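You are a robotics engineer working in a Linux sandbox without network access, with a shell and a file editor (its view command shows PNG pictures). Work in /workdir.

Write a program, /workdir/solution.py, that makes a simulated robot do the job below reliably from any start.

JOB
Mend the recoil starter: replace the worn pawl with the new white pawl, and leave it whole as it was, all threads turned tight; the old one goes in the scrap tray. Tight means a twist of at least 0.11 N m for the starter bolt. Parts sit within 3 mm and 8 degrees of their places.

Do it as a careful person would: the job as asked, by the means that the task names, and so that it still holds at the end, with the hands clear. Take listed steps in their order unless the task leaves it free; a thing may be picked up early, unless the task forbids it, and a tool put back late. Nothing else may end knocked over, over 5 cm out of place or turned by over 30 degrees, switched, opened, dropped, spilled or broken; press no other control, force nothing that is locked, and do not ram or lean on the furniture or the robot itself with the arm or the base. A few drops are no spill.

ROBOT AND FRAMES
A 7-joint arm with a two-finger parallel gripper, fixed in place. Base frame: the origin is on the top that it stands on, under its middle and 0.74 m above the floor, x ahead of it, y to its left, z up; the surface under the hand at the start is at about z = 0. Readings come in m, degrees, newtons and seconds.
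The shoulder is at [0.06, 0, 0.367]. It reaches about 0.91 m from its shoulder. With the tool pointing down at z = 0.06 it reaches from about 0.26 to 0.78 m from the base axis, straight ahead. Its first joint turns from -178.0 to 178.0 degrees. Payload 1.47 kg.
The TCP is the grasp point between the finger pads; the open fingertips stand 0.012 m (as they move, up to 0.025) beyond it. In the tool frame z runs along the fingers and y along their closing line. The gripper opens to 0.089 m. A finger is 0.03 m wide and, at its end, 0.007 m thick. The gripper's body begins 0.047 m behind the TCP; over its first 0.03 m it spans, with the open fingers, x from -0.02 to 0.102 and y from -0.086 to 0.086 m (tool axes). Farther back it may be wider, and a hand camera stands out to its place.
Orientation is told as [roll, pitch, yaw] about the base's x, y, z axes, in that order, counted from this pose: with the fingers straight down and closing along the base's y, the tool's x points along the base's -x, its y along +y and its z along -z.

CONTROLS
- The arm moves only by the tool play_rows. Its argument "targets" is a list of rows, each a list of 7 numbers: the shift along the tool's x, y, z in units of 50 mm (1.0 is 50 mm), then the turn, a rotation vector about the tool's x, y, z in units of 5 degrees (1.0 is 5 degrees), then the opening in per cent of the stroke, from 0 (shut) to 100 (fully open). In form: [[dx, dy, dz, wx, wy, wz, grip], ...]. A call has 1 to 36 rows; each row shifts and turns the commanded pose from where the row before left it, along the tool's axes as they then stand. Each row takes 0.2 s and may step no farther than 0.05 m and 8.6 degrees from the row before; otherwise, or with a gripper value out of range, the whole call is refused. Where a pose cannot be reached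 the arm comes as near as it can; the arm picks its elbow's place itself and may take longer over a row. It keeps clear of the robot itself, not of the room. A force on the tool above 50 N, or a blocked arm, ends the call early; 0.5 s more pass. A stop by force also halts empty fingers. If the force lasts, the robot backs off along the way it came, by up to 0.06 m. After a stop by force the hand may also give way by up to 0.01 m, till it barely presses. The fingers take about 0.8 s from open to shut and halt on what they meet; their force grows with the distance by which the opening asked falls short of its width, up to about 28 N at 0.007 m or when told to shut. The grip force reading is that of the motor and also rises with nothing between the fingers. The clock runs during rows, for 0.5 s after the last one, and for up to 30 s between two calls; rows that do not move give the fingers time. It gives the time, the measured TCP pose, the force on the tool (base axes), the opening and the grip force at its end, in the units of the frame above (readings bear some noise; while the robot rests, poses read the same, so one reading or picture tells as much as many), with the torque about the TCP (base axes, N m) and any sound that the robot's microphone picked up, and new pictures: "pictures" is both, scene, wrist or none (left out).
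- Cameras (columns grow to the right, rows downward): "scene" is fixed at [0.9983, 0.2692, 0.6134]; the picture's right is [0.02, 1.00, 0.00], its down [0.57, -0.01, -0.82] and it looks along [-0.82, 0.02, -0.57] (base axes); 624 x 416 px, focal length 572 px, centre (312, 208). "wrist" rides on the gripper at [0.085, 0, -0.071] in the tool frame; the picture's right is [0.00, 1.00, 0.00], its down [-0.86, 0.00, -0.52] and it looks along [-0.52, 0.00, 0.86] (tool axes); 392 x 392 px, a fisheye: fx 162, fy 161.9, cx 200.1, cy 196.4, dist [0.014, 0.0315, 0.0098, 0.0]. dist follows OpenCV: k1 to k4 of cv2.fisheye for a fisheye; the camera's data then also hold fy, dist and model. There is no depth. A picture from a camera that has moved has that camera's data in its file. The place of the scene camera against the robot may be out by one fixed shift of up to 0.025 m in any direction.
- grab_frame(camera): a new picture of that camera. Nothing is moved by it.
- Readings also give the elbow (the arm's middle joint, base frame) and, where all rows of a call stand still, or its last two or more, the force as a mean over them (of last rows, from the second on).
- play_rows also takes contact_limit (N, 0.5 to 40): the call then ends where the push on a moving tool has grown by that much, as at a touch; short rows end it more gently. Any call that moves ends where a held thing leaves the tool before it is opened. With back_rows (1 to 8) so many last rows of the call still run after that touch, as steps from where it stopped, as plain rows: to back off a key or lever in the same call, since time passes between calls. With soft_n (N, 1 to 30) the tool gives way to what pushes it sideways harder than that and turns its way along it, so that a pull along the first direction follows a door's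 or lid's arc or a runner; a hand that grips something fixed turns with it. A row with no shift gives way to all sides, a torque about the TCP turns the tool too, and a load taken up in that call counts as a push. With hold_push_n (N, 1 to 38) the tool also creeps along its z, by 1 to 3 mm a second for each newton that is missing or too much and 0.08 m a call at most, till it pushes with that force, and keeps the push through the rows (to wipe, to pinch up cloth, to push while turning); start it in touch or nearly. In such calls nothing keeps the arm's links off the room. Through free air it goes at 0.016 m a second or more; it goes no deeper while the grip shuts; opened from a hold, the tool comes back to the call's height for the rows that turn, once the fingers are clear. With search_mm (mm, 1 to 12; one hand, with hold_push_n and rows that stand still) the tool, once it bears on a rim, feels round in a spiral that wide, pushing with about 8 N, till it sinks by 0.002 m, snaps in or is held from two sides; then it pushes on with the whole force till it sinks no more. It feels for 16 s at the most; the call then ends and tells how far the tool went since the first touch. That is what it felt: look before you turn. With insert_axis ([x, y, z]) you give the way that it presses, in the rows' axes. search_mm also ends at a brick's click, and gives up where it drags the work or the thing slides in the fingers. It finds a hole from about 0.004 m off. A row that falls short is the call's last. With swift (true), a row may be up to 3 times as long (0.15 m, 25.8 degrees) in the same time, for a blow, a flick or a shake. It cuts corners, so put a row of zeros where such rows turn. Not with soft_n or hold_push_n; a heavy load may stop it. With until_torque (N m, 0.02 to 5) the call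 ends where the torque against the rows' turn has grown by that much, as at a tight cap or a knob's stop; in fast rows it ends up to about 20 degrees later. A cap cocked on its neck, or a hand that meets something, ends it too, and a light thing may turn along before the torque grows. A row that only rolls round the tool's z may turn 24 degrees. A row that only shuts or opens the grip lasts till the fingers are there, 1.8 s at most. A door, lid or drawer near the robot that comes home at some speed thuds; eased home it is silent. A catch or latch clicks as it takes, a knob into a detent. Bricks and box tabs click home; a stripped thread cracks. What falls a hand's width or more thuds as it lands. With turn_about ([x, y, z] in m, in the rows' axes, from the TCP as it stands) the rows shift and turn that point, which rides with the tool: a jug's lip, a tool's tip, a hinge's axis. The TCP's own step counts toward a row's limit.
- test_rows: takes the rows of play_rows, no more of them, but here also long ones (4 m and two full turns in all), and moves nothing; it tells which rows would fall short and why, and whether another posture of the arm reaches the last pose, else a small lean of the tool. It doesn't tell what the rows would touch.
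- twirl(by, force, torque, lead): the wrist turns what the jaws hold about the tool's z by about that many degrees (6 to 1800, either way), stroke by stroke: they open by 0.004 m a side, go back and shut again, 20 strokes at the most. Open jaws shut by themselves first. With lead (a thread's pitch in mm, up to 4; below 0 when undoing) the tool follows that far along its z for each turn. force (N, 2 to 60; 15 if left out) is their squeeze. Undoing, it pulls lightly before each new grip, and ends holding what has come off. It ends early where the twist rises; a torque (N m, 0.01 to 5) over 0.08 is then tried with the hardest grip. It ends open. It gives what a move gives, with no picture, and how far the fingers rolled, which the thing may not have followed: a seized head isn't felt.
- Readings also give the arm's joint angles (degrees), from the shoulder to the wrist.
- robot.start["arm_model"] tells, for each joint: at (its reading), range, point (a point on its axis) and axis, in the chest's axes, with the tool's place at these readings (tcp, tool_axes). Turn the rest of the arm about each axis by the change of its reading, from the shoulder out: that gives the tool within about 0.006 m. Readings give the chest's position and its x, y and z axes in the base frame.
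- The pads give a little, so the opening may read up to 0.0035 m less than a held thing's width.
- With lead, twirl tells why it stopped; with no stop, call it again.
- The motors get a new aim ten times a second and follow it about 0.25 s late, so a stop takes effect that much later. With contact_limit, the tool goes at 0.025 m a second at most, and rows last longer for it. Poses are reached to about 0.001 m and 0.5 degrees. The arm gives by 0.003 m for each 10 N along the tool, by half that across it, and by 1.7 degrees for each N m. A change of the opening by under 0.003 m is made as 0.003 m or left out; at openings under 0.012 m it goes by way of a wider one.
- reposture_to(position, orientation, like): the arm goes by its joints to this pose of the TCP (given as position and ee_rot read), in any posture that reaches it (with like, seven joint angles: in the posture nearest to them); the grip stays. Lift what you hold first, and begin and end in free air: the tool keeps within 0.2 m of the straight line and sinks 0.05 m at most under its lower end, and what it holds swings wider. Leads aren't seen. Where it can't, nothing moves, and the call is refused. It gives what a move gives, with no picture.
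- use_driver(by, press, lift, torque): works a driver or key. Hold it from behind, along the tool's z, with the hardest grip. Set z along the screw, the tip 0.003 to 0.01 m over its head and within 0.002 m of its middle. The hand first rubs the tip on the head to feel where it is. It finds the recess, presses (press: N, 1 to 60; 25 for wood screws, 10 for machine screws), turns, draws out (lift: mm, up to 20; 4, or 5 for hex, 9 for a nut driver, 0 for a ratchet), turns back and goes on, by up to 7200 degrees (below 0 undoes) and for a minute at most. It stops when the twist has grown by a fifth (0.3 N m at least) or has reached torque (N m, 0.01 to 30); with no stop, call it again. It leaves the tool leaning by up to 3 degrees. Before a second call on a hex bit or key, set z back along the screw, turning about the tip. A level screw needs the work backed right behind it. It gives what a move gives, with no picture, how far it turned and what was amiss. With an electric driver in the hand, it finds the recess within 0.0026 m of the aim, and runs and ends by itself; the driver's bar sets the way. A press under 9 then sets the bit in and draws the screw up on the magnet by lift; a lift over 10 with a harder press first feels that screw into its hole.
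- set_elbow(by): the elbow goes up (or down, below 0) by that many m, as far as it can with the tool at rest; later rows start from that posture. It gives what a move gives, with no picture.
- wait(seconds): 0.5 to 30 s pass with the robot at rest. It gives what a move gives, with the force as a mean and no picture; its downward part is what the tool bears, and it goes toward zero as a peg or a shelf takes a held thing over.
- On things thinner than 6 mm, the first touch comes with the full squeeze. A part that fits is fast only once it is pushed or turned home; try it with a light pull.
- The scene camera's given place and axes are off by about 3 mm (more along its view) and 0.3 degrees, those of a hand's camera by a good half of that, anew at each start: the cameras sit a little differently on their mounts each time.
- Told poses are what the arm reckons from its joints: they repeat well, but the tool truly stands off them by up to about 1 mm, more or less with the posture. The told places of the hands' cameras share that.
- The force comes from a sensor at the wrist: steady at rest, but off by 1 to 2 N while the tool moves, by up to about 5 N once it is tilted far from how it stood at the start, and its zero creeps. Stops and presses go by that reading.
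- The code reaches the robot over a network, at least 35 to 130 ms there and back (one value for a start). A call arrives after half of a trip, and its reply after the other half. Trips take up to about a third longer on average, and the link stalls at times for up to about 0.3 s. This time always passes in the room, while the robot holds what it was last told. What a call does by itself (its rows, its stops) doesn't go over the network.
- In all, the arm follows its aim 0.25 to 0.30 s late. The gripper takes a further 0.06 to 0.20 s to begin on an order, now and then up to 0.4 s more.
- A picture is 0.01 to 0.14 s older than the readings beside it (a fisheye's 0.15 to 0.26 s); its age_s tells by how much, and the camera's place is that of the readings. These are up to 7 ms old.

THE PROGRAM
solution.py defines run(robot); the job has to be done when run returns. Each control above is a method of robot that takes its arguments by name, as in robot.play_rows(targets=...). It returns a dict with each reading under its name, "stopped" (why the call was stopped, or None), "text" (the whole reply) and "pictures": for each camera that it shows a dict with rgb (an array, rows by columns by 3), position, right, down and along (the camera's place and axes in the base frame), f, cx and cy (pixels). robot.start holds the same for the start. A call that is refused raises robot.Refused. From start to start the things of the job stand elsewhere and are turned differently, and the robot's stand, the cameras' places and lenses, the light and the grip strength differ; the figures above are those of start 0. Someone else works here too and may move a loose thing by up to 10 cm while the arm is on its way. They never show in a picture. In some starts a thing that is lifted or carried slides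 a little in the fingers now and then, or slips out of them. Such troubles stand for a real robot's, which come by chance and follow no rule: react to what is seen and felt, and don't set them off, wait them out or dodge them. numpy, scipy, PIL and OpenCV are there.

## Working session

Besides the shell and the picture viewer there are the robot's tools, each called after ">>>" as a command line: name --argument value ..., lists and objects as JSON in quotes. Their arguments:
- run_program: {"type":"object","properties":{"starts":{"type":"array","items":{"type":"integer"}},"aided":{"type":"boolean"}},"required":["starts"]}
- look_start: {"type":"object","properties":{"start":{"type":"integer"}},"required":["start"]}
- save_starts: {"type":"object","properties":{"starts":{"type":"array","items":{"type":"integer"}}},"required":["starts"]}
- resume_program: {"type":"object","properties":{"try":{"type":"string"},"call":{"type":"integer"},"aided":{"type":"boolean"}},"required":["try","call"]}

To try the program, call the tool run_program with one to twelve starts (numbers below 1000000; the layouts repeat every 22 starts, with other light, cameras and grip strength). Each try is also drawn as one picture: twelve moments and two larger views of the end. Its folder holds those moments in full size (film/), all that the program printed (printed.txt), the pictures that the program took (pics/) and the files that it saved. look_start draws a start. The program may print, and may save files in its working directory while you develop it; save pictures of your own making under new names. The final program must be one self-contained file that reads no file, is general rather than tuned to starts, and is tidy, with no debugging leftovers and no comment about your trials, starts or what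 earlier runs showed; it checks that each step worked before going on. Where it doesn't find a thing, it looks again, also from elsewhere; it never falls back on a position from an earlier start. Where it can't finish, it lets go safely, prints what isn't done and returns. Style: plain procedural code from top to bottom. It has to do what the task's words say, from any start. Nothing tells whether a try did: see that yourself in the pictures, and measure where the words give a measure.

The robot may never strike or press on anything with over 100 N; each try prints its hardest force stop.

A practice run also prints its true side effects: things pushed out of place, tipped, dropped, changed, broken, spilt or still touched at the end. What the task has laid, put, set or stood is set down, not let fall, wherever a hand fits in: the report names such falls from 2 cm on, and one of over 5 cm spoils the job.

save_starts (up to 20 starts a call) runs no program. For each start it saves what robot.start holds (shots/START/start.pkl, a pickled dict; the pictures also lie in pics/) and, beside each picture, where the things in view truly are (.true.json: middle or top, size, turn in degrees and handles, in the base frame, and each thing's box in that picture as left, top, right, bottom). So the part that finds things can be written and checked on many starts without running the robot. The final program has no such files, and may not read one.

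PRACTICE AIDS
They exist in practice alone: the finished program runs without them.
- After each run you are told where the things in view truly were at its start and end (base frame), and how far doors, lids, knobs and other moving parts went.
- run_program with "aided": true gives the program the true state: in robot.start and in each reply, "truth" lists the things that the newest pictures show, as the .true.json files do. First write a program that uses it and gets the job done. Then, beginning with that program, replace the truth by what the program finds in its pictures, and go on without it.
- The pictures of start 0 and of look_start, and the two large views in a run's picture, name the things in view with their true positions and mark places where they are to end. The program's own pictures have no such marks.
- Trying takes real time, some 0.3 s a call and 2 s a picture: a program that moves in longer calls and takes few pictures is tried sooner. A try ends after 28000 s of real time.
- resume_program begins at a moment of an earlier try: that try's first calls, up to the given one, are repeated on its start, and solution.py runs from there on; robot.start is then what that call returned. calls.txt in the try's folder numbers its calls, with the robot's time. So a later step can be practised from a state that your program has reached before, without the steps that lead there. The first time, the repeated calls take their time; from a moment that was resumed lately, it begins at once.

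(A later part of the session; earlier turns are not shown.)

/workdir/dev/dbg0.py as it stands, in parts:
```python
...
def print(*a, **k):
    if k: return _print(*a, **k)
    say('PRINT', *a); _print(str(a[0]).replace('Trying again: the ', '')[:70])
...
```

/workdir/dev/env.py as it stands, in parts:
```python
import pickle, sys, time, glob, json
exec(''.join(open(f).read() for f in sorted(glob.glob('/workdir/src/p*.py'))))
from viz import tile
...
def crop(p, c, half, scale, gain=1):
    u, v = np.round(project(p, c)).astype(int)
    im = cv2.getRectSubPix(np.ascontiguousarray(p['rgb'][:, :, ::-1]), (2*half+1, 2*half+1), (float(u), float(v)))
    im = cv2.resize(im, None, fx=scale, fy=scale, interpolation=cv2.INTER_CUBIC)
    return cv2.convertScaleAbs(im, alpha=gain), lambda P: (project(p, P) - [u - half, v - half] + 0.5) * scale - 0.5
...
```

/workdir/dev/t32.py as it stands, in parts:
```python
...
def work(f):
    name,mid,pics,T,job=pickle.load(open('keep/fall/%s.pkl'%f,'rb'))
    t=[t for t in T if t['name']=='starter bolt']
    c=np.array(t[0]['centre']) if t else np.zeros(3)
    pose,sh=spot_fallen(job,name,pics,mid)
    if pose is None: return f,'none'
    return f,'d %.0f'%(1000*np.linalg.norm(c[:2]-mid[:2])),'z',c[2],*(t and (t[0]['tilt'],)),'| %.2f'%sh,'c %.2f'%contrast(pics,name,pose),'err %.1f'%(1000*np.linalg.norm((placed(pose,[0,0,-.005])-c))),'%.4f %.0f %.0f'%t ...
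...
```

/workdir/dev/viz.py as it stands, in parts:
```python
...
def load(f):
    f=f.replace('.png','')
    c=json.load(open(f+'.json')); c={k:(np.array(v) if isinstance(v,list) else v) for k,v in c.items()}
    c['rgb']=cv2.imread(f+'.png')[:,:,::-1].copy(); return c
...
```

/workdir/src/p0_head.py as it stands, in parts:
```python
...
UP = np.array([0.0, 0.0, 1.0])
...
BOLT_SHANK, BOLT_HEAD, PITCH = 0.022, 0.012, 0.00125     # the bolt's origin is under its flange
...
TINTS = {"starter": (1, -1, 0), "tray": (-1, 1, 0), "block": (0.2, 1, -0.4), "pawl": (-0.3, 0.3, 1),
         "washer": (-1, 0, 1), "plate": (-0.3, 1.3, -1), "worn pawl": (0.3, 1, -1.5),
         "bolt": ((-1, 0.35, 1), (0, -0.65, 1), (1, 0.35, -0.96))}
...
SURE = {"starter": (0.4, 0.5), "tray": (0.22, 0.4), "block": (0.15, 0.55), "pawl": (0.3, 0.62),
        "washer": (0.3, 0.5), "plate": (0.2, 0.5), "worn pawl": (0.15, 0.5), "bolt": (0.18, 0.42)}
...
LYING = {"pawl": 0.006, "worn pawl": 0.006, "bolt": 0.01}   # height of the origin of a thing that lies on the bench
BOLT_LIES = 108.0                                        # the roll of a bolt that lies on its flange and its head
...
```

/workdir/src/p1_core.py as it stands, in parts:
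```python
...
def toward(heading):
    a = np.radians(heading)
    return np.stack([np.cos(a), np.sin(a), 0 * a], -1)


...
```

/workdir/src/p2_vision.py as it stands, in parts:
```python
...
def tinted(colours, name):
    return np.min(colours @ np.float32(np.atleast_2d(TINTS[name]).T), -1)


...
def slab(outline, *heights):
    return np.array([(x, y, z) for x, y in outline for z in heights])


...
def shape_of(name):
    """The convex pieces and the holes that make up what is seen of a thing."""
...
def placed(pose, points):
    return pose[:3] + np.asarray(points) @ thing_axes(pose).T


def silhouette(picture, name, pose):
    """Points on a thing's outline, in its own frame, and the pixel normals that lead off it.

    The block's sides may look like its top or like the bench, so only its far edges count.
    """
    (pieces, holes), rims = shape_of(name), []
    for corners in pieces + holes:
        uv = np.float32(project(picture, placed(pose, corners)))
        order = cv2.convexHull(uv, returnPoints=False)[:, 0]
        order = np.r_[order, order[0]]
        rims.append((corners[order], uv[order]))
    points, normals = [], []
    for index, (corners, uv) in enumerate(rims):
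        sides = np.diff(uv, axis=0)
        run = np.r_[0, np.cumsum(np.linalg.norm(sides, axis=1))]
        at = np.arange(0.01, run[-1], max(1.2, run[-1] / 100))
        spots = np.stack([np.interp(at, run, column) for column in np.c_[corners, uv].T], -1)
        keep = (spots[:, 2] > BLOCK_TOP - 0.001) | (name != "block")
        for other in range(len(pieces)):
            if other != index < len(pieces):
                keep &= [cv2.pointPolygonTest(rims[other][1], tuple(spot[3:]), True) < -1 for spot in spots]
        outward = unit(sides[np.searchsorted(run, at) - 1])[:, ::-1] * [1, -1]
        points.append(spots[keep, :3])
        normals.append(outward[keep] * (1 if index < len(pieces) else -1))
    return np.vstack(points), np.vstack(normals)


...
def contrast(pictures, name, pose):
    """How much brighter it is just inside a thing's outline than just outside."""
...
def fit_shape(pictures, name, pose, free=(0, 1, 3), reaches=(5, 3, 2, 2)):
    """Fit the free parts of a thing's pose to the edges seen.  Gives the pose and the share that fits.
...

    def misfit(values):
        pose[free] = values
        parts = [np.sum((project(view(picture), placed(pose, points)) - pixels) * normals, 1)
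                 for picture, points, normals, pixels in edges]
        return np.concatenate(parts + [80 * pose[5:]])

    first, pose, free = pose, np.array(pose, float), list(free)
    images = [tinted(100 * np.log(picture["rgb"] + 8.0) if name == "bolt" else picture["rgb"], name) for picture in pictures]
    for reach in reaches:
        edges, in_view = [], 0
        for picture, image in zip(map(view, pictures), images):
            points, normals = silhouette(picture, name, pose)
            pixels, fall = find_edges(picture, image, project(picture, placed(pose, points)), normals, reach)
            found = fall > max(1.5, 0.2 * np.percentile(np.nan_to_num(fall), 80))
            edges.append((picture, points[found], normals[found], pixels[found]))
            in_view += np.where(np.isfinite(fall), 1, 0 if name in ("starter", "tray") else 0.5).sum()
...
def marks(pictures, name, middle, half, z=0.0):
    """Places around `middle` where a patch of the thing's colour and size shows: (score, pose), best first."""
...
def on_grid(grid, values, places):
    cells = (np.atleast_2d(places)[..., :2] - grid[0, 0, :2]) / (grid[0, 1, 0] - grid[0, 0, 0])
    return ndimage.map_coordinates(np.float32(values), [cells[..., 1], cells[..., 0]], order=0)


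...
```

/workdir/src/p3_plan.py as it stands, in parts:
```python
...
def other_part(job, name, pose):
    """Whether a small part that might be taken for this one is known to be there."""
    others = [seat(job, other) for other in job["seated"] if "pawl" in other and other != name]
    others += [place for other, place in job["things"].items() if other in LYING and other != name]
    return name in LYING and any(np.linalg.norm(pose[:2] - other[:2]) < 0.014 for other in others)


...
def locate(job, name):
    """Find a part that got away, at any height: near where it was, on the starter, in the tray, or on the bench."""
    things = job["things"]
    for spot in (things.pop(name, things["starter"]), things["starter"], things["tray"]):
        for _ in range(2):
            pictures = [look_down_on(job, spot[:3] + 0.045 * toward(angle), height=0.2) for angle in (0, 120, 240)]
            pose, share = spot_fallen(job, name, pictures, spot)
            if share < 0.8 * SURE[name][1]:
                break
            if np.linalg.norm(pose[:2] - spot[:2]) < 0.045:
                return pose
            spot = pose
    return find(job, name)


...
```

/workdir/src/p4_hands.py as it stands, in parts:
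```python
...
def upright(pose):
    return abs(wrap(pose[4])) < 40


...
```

>>> run_program --starts '[1,2,4,7]' --aided true

```text
start 1: the program ran to its end; ended at 1284 s after 634 calls; force stops 0; side effects: none; picture: runs/030_start1/film.png
truly, at the start (base frame, m): recoil starter middle [0.483, 0.21, 0.031], turned 112.0 degrees; white pawl middle [0.283, 0.196, 0.011], turned 94.0 degrees; guide plate middle [0.486, 0.203, 0.051], turned 112.0 degrees; brake washer middle [0.486, 0.203, 0.059], turned 112.0 degrees; starter bolt middle [0.486, 0.203, 0.057], turned 112.0 degrees; scrap top [0.211, 0.287, 0.004], turned -28.0 degrees; scrap tray middle [0.211, 0.287, 0.015], turned -28.0 degrees; pawl block middle [0.079, 0.278, 0.008], turned 177.0 degrees
truly, at the end (base frame, m): recoil starter middle [0.483, 0.211, 0.031], turned 113.0 degrees; white pawl middle [0.368, 0.327, 0.006], turned 32.0 degrees; guide plate middle [0.486, 0.203, 0.051], turned 113.0 degrees; brake washer middle [0.486, 0.203, 0.06], turned 113.0 degrees; starter bolt middle [0.183, 0.302, 0.012], turned -72.0 degrees; worn pawl middle [0.464, 0.225, 0.032], turned 113.0 degrees; scrap top [0.211, 0.287, 0.004], turned -28.0 degrees; scrap tray middle [0.211, 0.287, 0.015], turned -28.0 degrees; pawl block middle [0.079, 0.277, 0.008], turned 177.0 degrees; starter leaflet middle [0.471, -0.056, 0.133], turned 175.0 degrees
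DROP 0 0.060 of 0.416
Trying again: dropped
bolt is not to be seen
Trying again: a place is out of reach
Trying again: a place is out of reach
bolt is not to be seen
Trying again: a place is out of reach
Trying again: a place is out of reach
Trying again: a place is out of reach
bolt is not to be seen
Trying again: a place is out of reach
END False off 103 tilt 71 call 634

start 2: the program ran to its end; ended at 1479 s after 767 calls; force stops 0; side effects: none; picture: runs/030_start2/film.png
truly, at the start (base frame, m): recoil starter middle [0.305, 0.154, 0.031], turned -7.0 degrees; white pawl middle [0.589, 0.101, 0.011], turned 150.0 degrees; guide plate middle [0.297, 0.156, 0.051], turned -7.0 degrees; brake washer middle [0.297, 0.156, 0.059], turned -7.0 degrees; starter bolt middle [0.297, 0.156, 0.057], turned -7.0 degrees; scrap top [0.598, 0.297, 0.004], turned 11.0 degrees; starter leaflet middle [0.281, 0.461, 0.133], turned 27.0 degrees; scrap tray middle [0.598, 0.297, 0.015], turned 11.0 degrees; pawl block middle [0.596, 0.154, 0.008], turned 11.0 degrees
truly, at the end (base frame, m): recoil starter middle [0.306, 0.155, 0.031], turned -7.0 degrees; white pawl middle [0.49, 0.119, 0.006], turned -152.0 degrees; guide plate middle [0.298, 0.156, 0.051], turned -7.0 degrees; brake washer middle [0.298, 0.157, 0.06], turned -7.0 degrees; starter bolt middle [0.654, 0.186, 0.008], turned -86.0 degrees; worn pawl middle [0.328, 0.164, 0.032], turned -7.0 degrees; scrap top [0.598, 0.297, 0.004], turned 11.0 degrees; pawl block middle [0.595, 0.154, 0.008], turned 11.0 degrees; scrap tray middle [0.598, 0.297, 0.015], turned 11.0 degrees; starter leaflet middle [0.28, 0.464, 0.133], turned 27.0 degrees
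DROP 0 0.013 of 0.300
Trying again: dropped
bolt is not to be seen
bolt is not to be seen
arm was stopped on its way: stopped in row 8: the force on the tool ch
fingers do not come down beside the bolt
bolt is not to be seen
bolt is not to be seen
bolt is not to be seen
bolt is not to be seen
bolt is not to be seen
END False off 71 tilt 71 call 767

start 4: the program ran to its end; ended at 1094 s after 604 calls; force stops 0; side effects: none; picture: runs/030_start4/film.png
truly, at the start (base frame, m): recoil starter middle [0.284, 0.329, 0.031], turned 41.0 degrees; white pawl middle [0.428, 0.234, 0.011], turned 147.0 degrees; guide plate middle [0.278, 0.324, 0.051], turned 41.0 degrees; brake washer middle [0.278, 0.324, 0.059], turned 41.0 degrees; starter bolt middle [0.278, 0.324, 0.057], turned 41.0 degrees; scrap top [0.456, 0.523, 0.004], turned 34.0 degrees; starter leaflet middle [0.007, 0.518, 0.133], turned 36.0 degrees; length of timber middle [-0.238, 0.245, 0.019], turned 121.0 degrees
truly, at the end (base frame, m): recoil starter middle [0.284, 0.329, 0.031], turned 42.0 degrees; white pawl middle [0.431, 0.311, 0.006], turned -127.0 degrees; guide plate middle [0.278, 0.324, 0.051], turned 42.0 degrees; brake washer middle [0.278, 0.324, 0.06], turned 42.0 degrees; starter bolt middle [0.399, 0.333, 0.008], turned -32.0 degrees; scrap top [0.456, 0.523, 0.004], turned 34.0 degrees; pawl block middle [0.51, 0.39, 0.008], turned 34.0 degrees; scrap tray middle [0.456, 0.523, 0.015], turned 34.0 degrees
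DROP 0 0.013 of 0.245
Trying again: dropped
END True off 0 tilt 0 call 164
DROP 1 0.196 of 0.246
Trying again: dropped
bolt is not to be seen
bolt is not to be seen
bolt is not to be seen
bolt is not to be seen
bolt is not to be seen
bolt is not to be seen
bolt is not to be seen
bolt is not to be seen
bolt is not to be seen
END False off 126 tilt 72 call 604

start 7: the program ran to its end; ended at 1553 s after 709 calls; force stops 0; side effects: none; picture: runs/030_start7/film.png
truly, at the start (base frame, m): recoil starter middle [0.377, 0.257, 0.031], turned 35.0 degrees; white pawl middle [0.576, 0.325, 0.011], turned 83.0 degrees; guide plate middle [0.371, 0.252, 0.051], turned 35.0 degrees; brake washer middle [0.371, 0.252, 0.059], turned 35.0 degrees; starter bolt middle [0.371, 0.252, 0.057], turned 35.0 degrees; worn pawl middle [0.387, 0.279, 0.032], turned 35.0 degrees; scrap top [0.497, 0.511, 0.004], turned 31.0 degrees; pawl block middle [0.542, 0.375, 0.008], turned 31.0 degrees; scrap tray middle [0.497, 0.511, 0.015], turned 31.0 degrees
truly, at the end (base frame, m): recoil starter middle [0.377, 0.257, 0.031], turned 35.0 degrees; white pawl middle [0.106, 0.369, 0.006], turned -85.0 degrees; guide plate middle [0.37, 0.252, 0.051], turned 35.0 degrees; brake washer middle [0.369, 0.252, 0.06], turned 35.0 degrees; starter bolt middle [0.43, 0.274, 0.034], turned 89.0 degrees; worn pawl middle [0.387, 0.279, 0.032], turned 35.0 degrees; scrap top [0.497, 0.511, 0.004], turned 31.0 degrees; starter leaflet middle [0.038, 0.533, 0.133], turned 23.0 degrees; length of timber middle [-0.213, 0.278, 0.019], turned 118.0 degrees
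DROP 0 0.047 of 0.210
Trying again: dropped
END True off 0 tilt 0 call 154
DROP 1 0.177 of 0.210
Trying again: dropped
fingers do not come down beside the bolt
bolt is not to be seen
bolt is not to be seen
bolt is not to be seen
bolt is not to be seen
bolt is not to be seen
bolt is not to be seen
bolt is not to be seen
bolt is not to be seen
END False off 148 tilt 68 call 709
```

```bash
cd /workdir && mkdir -p keep/rec && for s in 1 2 4 7; do for f in runs/030_start$s/fall_*.pkl; do n=${f##*_}; cp $f keep/fall/030_${s}_$n; done; for f in runs/030_start$s/rec_*.pkl; do n=${f##*_}; cp $f keep/rec/030_${s}_$n; done; echo == $s; grep "PRINT\|T starter bolt\|= spot\|= recog" runs/030_start$s/log.txt | sed -n '/DROP/,$p' | sed 's/  */ /g; s/T starter bolt/T/; s/= spot_fallen/S/' | uniq | cut -c1-100 | head -14; done; du -sh keep/fall keep/rec
```

```text
== 1
PRINT DROP 0 0.060 of 0.416
PRINT Trying again: dropped
 T [0.183, 0.302, 0.012] -72.0 71 [-0.007, 0.031]
 S ([ 0.1843 0.3057 0.0189 212.5085 79.155 ], 0.1918)
 S ([ 0.3357 0.0483 0.0125 252.2887 50.5196], 0.3650)
 T [0.183, 0.302, 0.012] -72.0 71 [-0.007, 0.031]
 S ([ 0.4345 0.1716 0.0298 313.2149 89.5412], 0.2266)
 T [0.183, 0.302, 0.012] -72.0 71 [-0.007, 0.031]
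 S ([ 0.3632 0.3273 0.0106 28.7572 77.0764], 0.4087)
 T [0.183, 0.302, 0.012] -72.0 71 [-0.007, 0.031]
 S ([ 0.4192 0.2384 0.0562 67.1068 110.1726], 0.1088)
 T [0.183, 0.302, 0.012] -72.0 71 [-0.007, 0.031]
PRINT Trying again: the bolt is not to be seen
 T [0.183, 0.302, 0.012] -72.0 71 [-0.007, 0.031]
== 2
PRINT DROP 0 0.013 of 0.300
PRINT Trying again: dropped
 T [0.654, 0.186, 0.008] -86.0 71 [-0.011, 0.027]
 S ([ 0.497 0.1174 0.0068 214.3989 85.6549], 0.4040)
 T [0.654, 0.186, 0.008] -86.0 71 [-0.011, 0.027]
 S ([ 0.3545 0.17 0.0246 309.3583 106.4605], 0.1970)
 T [0.654, 0.186, 0.008] -86.0 71 [-0.011, 0.027]
 S ([ 0.3032 0.159 0.0372 286.8057 136.1205], 0.2221)
 T [0.654, 0.186, 0.008] -86.0 71 [-0.011, 0.027]
 S ([ 0.6495 0.1855 0.0113 12.9061 68.671 ], 0.6359)
 T [0.654, 0.186, 0.008] -86.0 71 [-0.011, 0.027]
 S ([ 0.6491 0.1836 0.005 18.4604 83.3082], 0.4654)
 T [0.654, 0.186, 0.008] -86.0 71 [-0.011, 0.027]
 = recognise [ 0.6463 0.1839 0.01 214.1657 108. ]
== 4
PRINT DROP 0 0.013 of 0.245
PRINT Trying again: dropped
 T [0.503, 0.375, 0.033] 14.0 0 [0.016, 0.05]
 S ([ 0.5032 0.3755 0.0376 -25.1707 0. ], 0.6567)
 T [0.516, 0.38, 0.058] 13.0 1 [0.041, 0.075]
PRINT END True off 0 tilt 0 call 164
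 = recognise [ 0.5098 0.3902 0. 213.7662 0. ]
PRINT DROP 1 0.196 of 0.246
PRINT Trying again: dropped
 T [0.399, 0.333, 0.008] -32.0 72 [-0.011, 0.027]
 S ([ 0.2307 0.3223 0.0454 49.0726 120.9127], 0.2344)
 T [0.399, 0.333, 0.008] -32.0 72 [-0.011, 0.027]
 S ([ 0.1607 0.4742 0.0449 219.7332 82.805 ], 0.1674)
 T [0.399, 0.333, 0.008] -32.0 72 [-0.011, 0.027]
== 7
PRINT DROP 0 0.047 of 0.210
PRINT Trying again: dropped
 T [0.505, 0.336, 0.017] 8.0 0 [0.0, 0.034]
 S ([ 0.5057 0.3355 0.0218 21.5862 0. ], 0.8929)
 T [0.548, 0.364, 0.058] 9.0 1 [0.041, 0.076]
PRINT END True off 0 tilt 0 call 154
PRINT DROP 1 0.177 of 0.210
PRINT Trying again: dropped
 T [0.429, 0.273, 0.034] 90.0 68 [0.016, 0.052]
 S ([ 0.4308 0.2787 0.028 284.0152 97.4741], 0.3564)
PRINT Trying again: the fingers do not come down beside the bolt
 T [0.43, 0.274, 0.034] 89.0 68 [0.016, 0.051]
 S ([ 0.3287 0.2622 0.0474 265.1147 90.0871], 0.2726)
 T [0.43, 0.274, 0.034] 89.0 68 [0.016, 0.051]
981M	keep/fall
887M	keep/rec
```

```bash
cd /workdir && cat > dev/slim.py <<'E'
"""keep only distinct fall/rec pickles, without the big grid"""
import pickle,glob,os,sys,numpy as np
for d in ('fall','rec'):
    seen=set()
    for f in sorted(glob.glob('keep/%s/%s*.pkl'%(d,sys.argv[1])),key=lambda f:(f.split('_')[:2],int(f.split('_')[2][:-4]))):
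        name,mid,pics,T,job=pickle.load(open(f,'rb'))
        key=(str(f.split('_')[:2]),name,str([np.round(t['centre'],2) for t in T if t['name']=='starter bolt']),tuple(np.round(mid[:2]*40)))
        if key in seen: os.remove(f)
        seen.add(key)
E
python3 dev/slim.py 030; rm runs/030*/fall_* runs/030*/rec_*; du -sh keep/fall keep/rec; df -h /workdir | tail -1; ls keep/fall | grep 030 | tr '\n' ' '; echo; ls keep/rec | tr '\n' ' '
cat > dev/t30.py <<'E'
from env import *
ims=[]
for f in sys.argv[1:]:
    best=None
    for g in glob.glob('keep/fall/%s*.pkl'%f):
        name,mid,pics,T,job=pickle.load(open(g,'rb'))
        t=[t for t in T if t['name']=='starter bolt' and t['tilt']>30]
        if t:
            c=np.array(t[0]['centre']); d=np.linalg.norm(c[:2]-mid[:2])
            if best is None or d<best[0]: best=d,c,pics,g
    print(best[3],best[0])
    for p in best[2]: ims.append(crop(p,best[1],34,3.5,1.5)[0])
    p=best[2][0]; im=tinted(np.log(p['rgb']+8.),'bolt'); g=np.uint8(np.clip((im-.6)/1.3,0,1)*255); ims.append(crop(dict(p,rgb=np.dstack([g]*3)),best[1],34,3.5)[0])
cv2.imwrite('/tmp/v.png',np.vstack([np.hstack(ims[i:i+4]) for i in range(0,len(ims),4)]))
E
python3 dev/t30.py 030_1_ 030_2_ 030_4_ 030_7_
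```

```text
510M	keep/fall
122M	keep/rec
/dev/vda        252G  8.2G   73G  11% /
030_1_142.pkl 030_1_148.pkl 030_1_154.pkl 030_1_160.pkl 030_1_166.pkl 030_1_209.pkl 030_1_279.pkl 030_1_303.pkl 030_2_154.pkl 030_2_160.pkl 030_2_166.pkl 030_2_172.pkl 030_2_178.pkl 030_2_436.pkl 030_4_151.pkl 030_4_188.pkl 030_4_194.pkl 030_4_200.pkl 030_4_206.pkl 030_4_247.pkl 030_4_349.pkl 030_7_141.pkl 030_7_173.pkl 030_7_187.pkl 030_7_193.pkl 030_7_205.pkl 030_7_407.pkl 030_7_540.pkl 
030_1_170.pkl 030_1_172.pkl 030_1_174.pkl 030_1_182.pkl 030_1_185.pkl 030_1_187.pkl 030_1_190.pkl 030_1_201.pkl 030_1_235.pkl 030_1_247.pkl 030_1_250.pkl 030_1_253.pkl 030_1_264.pkl 030_1_309.pkl 030_1_576.pkl 030_2_181.pkl 030_2_189.pkl 030_2_193.pkl 030_2_206.pkl 030_2_425.pkl 030_2_497.pkl 030_2_514.pkl 030_2_576.pkl 030_2_609.pkl 030_2_633.pkl 030_4_210.pkl 030_4_213.pkl 030_4_215.pkl 030_4_233.pkl 030_4_365.pkl 030_7_209.pkl 030_7_212.pkl 030_7_214.pkl 030_7_226.pkl 030_7_229.pkl 030_7_239.pkl 030_7_241.pkl 030_7_442.pkl 030_7_513.pkl keep/fall/030_1_160.pkl 0.031537474940591455
keep/fall/030_2_178.pkl 0.004500380134821709
keep/fall/030_4_349.pkl 0.003494682575765267
keep/fall/030_7_187.pkl 0.0048196778604219686
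```

View /tmp/v.png

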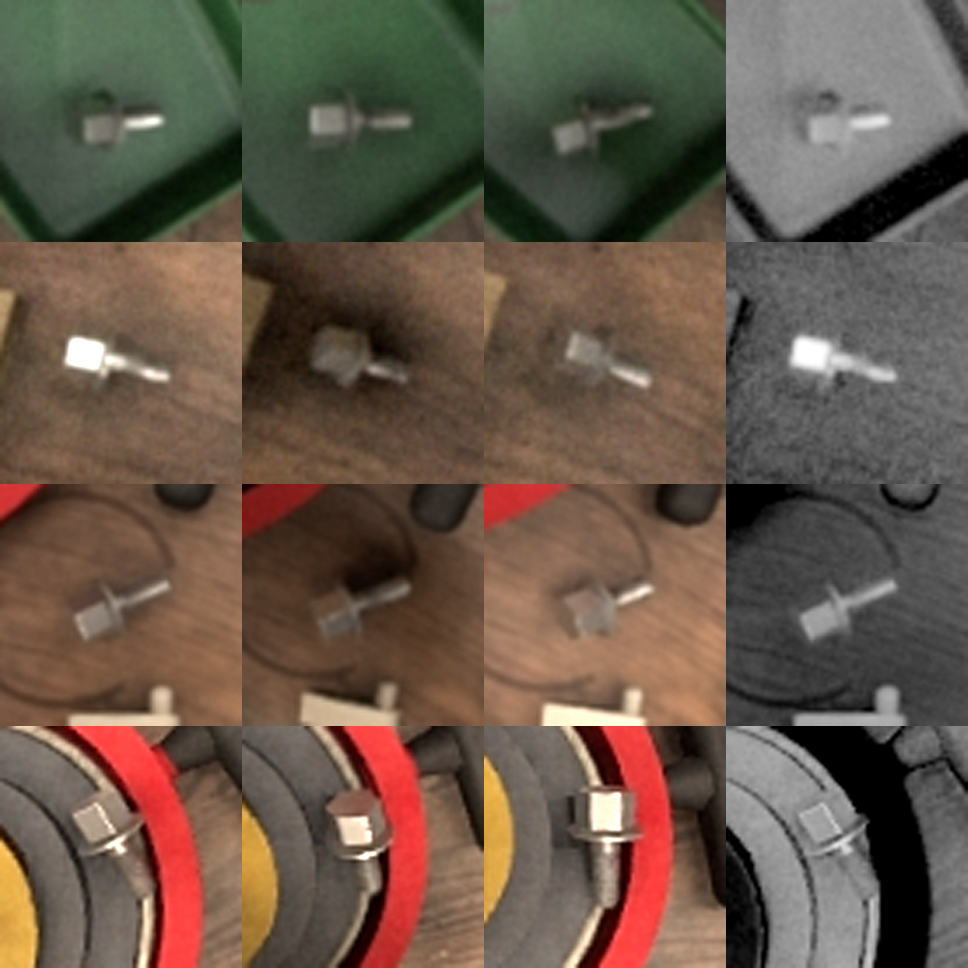

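```bash
cd /workdir && cat > dev/t33.py <<'E'
from env import *
src=''.join(open(f).read() for f in sorted(glob.glob('/workdir/src/p*.py')))
mode=sys.argv[1]
if mode=='lin': src=src.replace('100 * np.log(picture["rgb"] + 8.0) if name == "bolt" else ','')
src=src.replace('''    (pieces, holes), rims = shape_of(name), []
''','''    (pieces, holes), rims = shape_of(name), []
    if name == "bolt" and not upright(pose):
        pieces = [slab([(0.007, -HW), (0.007, HW)], 0.001, BOLT_HEAD), slab([(0.003, -0.0023), (0.003, 0.0023)], 0.004, -BOLT_SHANK)]
''')
exec(src); BOLT_LIES=90.; HW=.005
if mode=='lin': TINTS['bolt']=((-0.7, 0.3, 1), (1.3, 0, -0.7))
else: k=float(mode); TINTS['bolt']=((-1,k,1),(0,k-1,1),(1,k,-1+.04))
SURE['bolt']=(.15,.4)
def work(f):
    name,mid,pics,T,job=pickle.load(open('keep/fall/%s.pkl'%f,'rb'))
    t=[t for t in T if t['name']=='starter bolt']
    c=np.array(t[0]['centre']) if t else np.zeros(3)
    found = [mark for z in np.arange(0, 0.07, 0.015) for mark in marks(pics, name, mid, 0.13, z + LYING.get(name, 0))
             if on_grid(job["grid"], job["bench"], mark[1])[0] and not other_part(job, name, mark[1])]
    found=sorted(found,key=lambda m:-m[0])
    rank=[i for i,m in enumerate(found) if np.linalg.norm(m[1][:2]-c[:2])<.02]
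    use=sorted(set(list(range(min(4,len(found))))+rank[:2]))
    fits=[]
    for i in use:
        for h in range(0,360,30):
            g=found[i][1]+np.r_[.006*toward(h)-.005*UP,h,90]
            fits.append(fit_shape(pics,name,g,range(5)))
    err=lambda p:np.linalg.norm(placed(p,[0,0,-.005])-c)
    good=max([x for x in fits if err(x[0])<.02],key=lambda x:x[1],default=None); bad=max([x[1] for x in fits if err(x[0])>=.02],default=0)
    return f,'d %.0f'%(1000*np.linalg.norm(c[:2]-mid[:2])),t and t[0]['tilt'],'rank',rank[:1],rank and '%.2f'%found[rank[0]][0],'| false %.2f'%bad,good and 'true %.2f c %.2f err %.1f z %.3f %.0f %.0f'%(good[1],contrast(pics,name,good[0]),1000*err(good[0]),*good[0][2:])
fs='027_1_263 027_1_465 029_25_399 030_1_142 030_1_160 030_2_154 030_2_172 030_2_178 030_4_188 030_4_349 030_7_173 030_7_187 030_7_193'.split()
import multiprocessing
for r in multiprocessing.Pool(2).imap(work,fs): print(*r)
E
for m in lin 0.6; do echo == $m; python3 dev/t33.py $m; done
```

```text
== lin
027_1_263 d 7 108 rank [0] 0.43 | false 0.20 true 0.76 c 0.69 err 1.4 z 0.010 27 104
027_1_465 d 266 108 rank [] [] | false 0.38 None
029_25_399 d 141 101 rank [0] 0.52 | false 0.12 true 0.64 c 0.53 err 2.8 z 0.011 12 103
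030_1_142 d 44 71 rank [0] 0.31 | false 0.09 true 0.62 c 0.37 err 1.1 z 0.014 206 73
030_1_160 d 32 71 rank [17] 0.19 | false 0.32 true 0.71 c 0.38 err 1.9 z 0.013 210 72
030_2_154 d 89 71 rank [1] 0.26 | false 0.39 true 0.48 c 0.43 err 2.3 z 0.007 14 70
030_2_172 d 126 71 rank [0] 0.36 | false 0.12 true 0.62 c 0.37 err 1.1 z 0.010 16 74
030_2_178 d 5 71 rank [2] 0.29 | false 0.41 true 0.66 c 0.57 err 0.7 z 0.009 15 71
030_4_188 d 82 72 rank [4] 0.37 | false 0.30 true 0.54 c 0.38 err 1.5 z 0.009 82 70
030_4_349 d 3 72 rank [0] 0.28 | false 0.24 true 0.56 c 0.46 err 1.5 z 0.008 85 72
030_7_173 d 39 68 rank [0] 0.49 | false 0.15 true 0.56 c 0.78 err 1.5 z 0.035 302 67
030_7_187 d 5 68 rank [1] 0.38 | false 0.16 true 0.51 c 0.58 err 0.9 z 0.035 299 67
030_7_193 d 64 68 rank [0] 0.56 | false 0.18 true 0.59 c 0.94 err 2.0 z 0.034 298 68
== 0.6
027_1_263 d 7 108 rank [0] 0.47 | false 0.22 true 0.68 c 0.72 err 1.2 z 0.010 27 101
027_1_465 d 266 108 rank [] [] | false 0.33 None
029_25_399 d 141 101 rank [0] 0.55 | false 0.12 true 0.62 c 0.57 err 3.2 z 0.011 12 106
030_1_142 d 44 71 rank [0] 0.36 | false 0.13 true 0.76 c 0.41 err 1.3 z 0.014 209 70
030_1_160 d 32 71 rank [9] 0.26 | false 0.30 true 0.74 c 0.46 err 1.8 z 0.013 209 73
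030_2_154 d 89 71 rank [1] 0.29 | false 0.18 true 0.51 c 0.39 err 2.4 z 0.008 14 65
030_2_172 d 126 71 rank [0] 0.40 | false 0.26 true 0.57 c 0.37 err 1.8 z 0.011 18 75
030_2_178 d 5 71 rank [2] 0.32 | false 0.31 true 0.66 c 0.59 err 1.2 z 0.011 14 71
030_4_188 d 82 72 rank [4] 0.40 | false 0.29 true 0.59 c 0.40 err 1.6 z 0.008 83 70
030_4_349 d 3 72 rank [0] 0.31 | false 0.39 true 0.55 c 0.51 err 1.9 z 0.008 86 73
030_7_173 d 39 68 rank [0] 0.50 | false 0.36 true 0.45 c 0.80 err 1.4 z 0.035 302 67
030_7_187 d 5 68 rank [1] 0.40 | false 0.35 true 0.41 c 0.56 err 1.5 z 0.037 298 68
030_7_193 d 64 68 rank [0] 0.57 | false 0.37 true 0.51 c 1.12 err 2.4 z 0.034 299 69
```

```bash
cd /workdir && ./lq 030_start1 "out of reach" 4 0 1 150; ./lq 030_start1 "out of reach" 3 0 2 150; echo; ./lq 030_start2 "stopped on its way" 9 0 1 150; echo; ./lq 030_start7 "do not come down" 4 0 1 150
```

```text
 #262 play 518.8 [0.3398 0.1183 0.0997] [129.1 0. ] F [-0.3 0.0 0.1] w 0.0887 q [42 3 -18 163 4 15 -109] 
 #263 play[8] 519.5 [0.3398 0.1184 0.0997] [129.2 0. ] F [-0.3 0.3 0.1] w 0.0887 q [42 3 -18 163 4 15 -109] 
#264 recognise bolt . [0.286 0.184 0.01 0. 0. ] 0.1400
 T starter bolt [0.183 0.302 0.012] -72.0 71 [-0.007 0.031]
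PRINT Trying again: a place is out of reach
 #308 play 618.9 [0.3428 0.4427 0.0989] [-84.2 0. ] F [-0.5 0.1 0.5] w 0.0887 q [89 37 -32 114 31 38 121] 
#309 recognise bolt . [0.352 0.358 0.01 0. 0. ] 0.1400
 T starter bolt [0.183 0.302 0.012] -72.0 71 [-0.007 0.031]
PRINT Trying again: a place is out of reach

 #424 play[8] 832.5 [0.4938 0.3737 0.0992] [124. -0.] F [0.1 0.1 0.3] w 0.0888 q [54 39 -15 103 15 40 -93] 
#425 recognise bolt . [0.446 0.444 0.01 0. 0. ] 0.1400
 = recognise [0.4448 0.4412 0.01 205.1622 108. ]
 T starter bolt [0.654 0.186 0.008] -86.0 71 [-0.011 0.027]
 = find [0.4448 0.4412 0.01 205.1622 108. ]
#425 choose_station bolt
 #426 set_opening 836.1 [0.4937 0.3737 0.099] [124. -0.] F [0.1 0.3 0.3] w 0.0199 q [54 39 -15 103 15 40 -93] 
 #427 play 841.1 [0.4286 0.4332 0.1051] [25.2 -0. ] F [0.1 0.1 0.1] w 0.0199 q [78 42 -32 103 32 44 4] 
 #428 play[8] 843.6 [0.4288 0.4341 0.0695] [25.2 0. ] F [0.2 0.1 0.1] w 0.0199 q [76 46 -29 102 34 40 3] stopped in row 8
PRINT Trying again: the arm was stopped on its way: stopped in row 8

 #178 play[8] 351.2 [0.4349 0.2612 0.0854] [104. 0.] F [0.2 0.2 0.7] w 0.0196 q [36 24 -1 131 1 24 -70] 
#178 take bolt [0.4308 0.2787 0.028 284.0152 97.4741] [0.4352 0.2613 0.05 464.0152 0. ] 0.0080
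#178 come_down bolt [0.4352 0.2613 0.05 464.0152 0. ]
 #179 play[4] 353.3 [0.4353 0.2616 0.0662] [104. 0.] F [-0.3 -0.4 0.9] w 0.02 q [36 28 -1 131 1 22 -70] stopped in row 7
PRINT Trying again: the fingers do not come down beside the bolt
```

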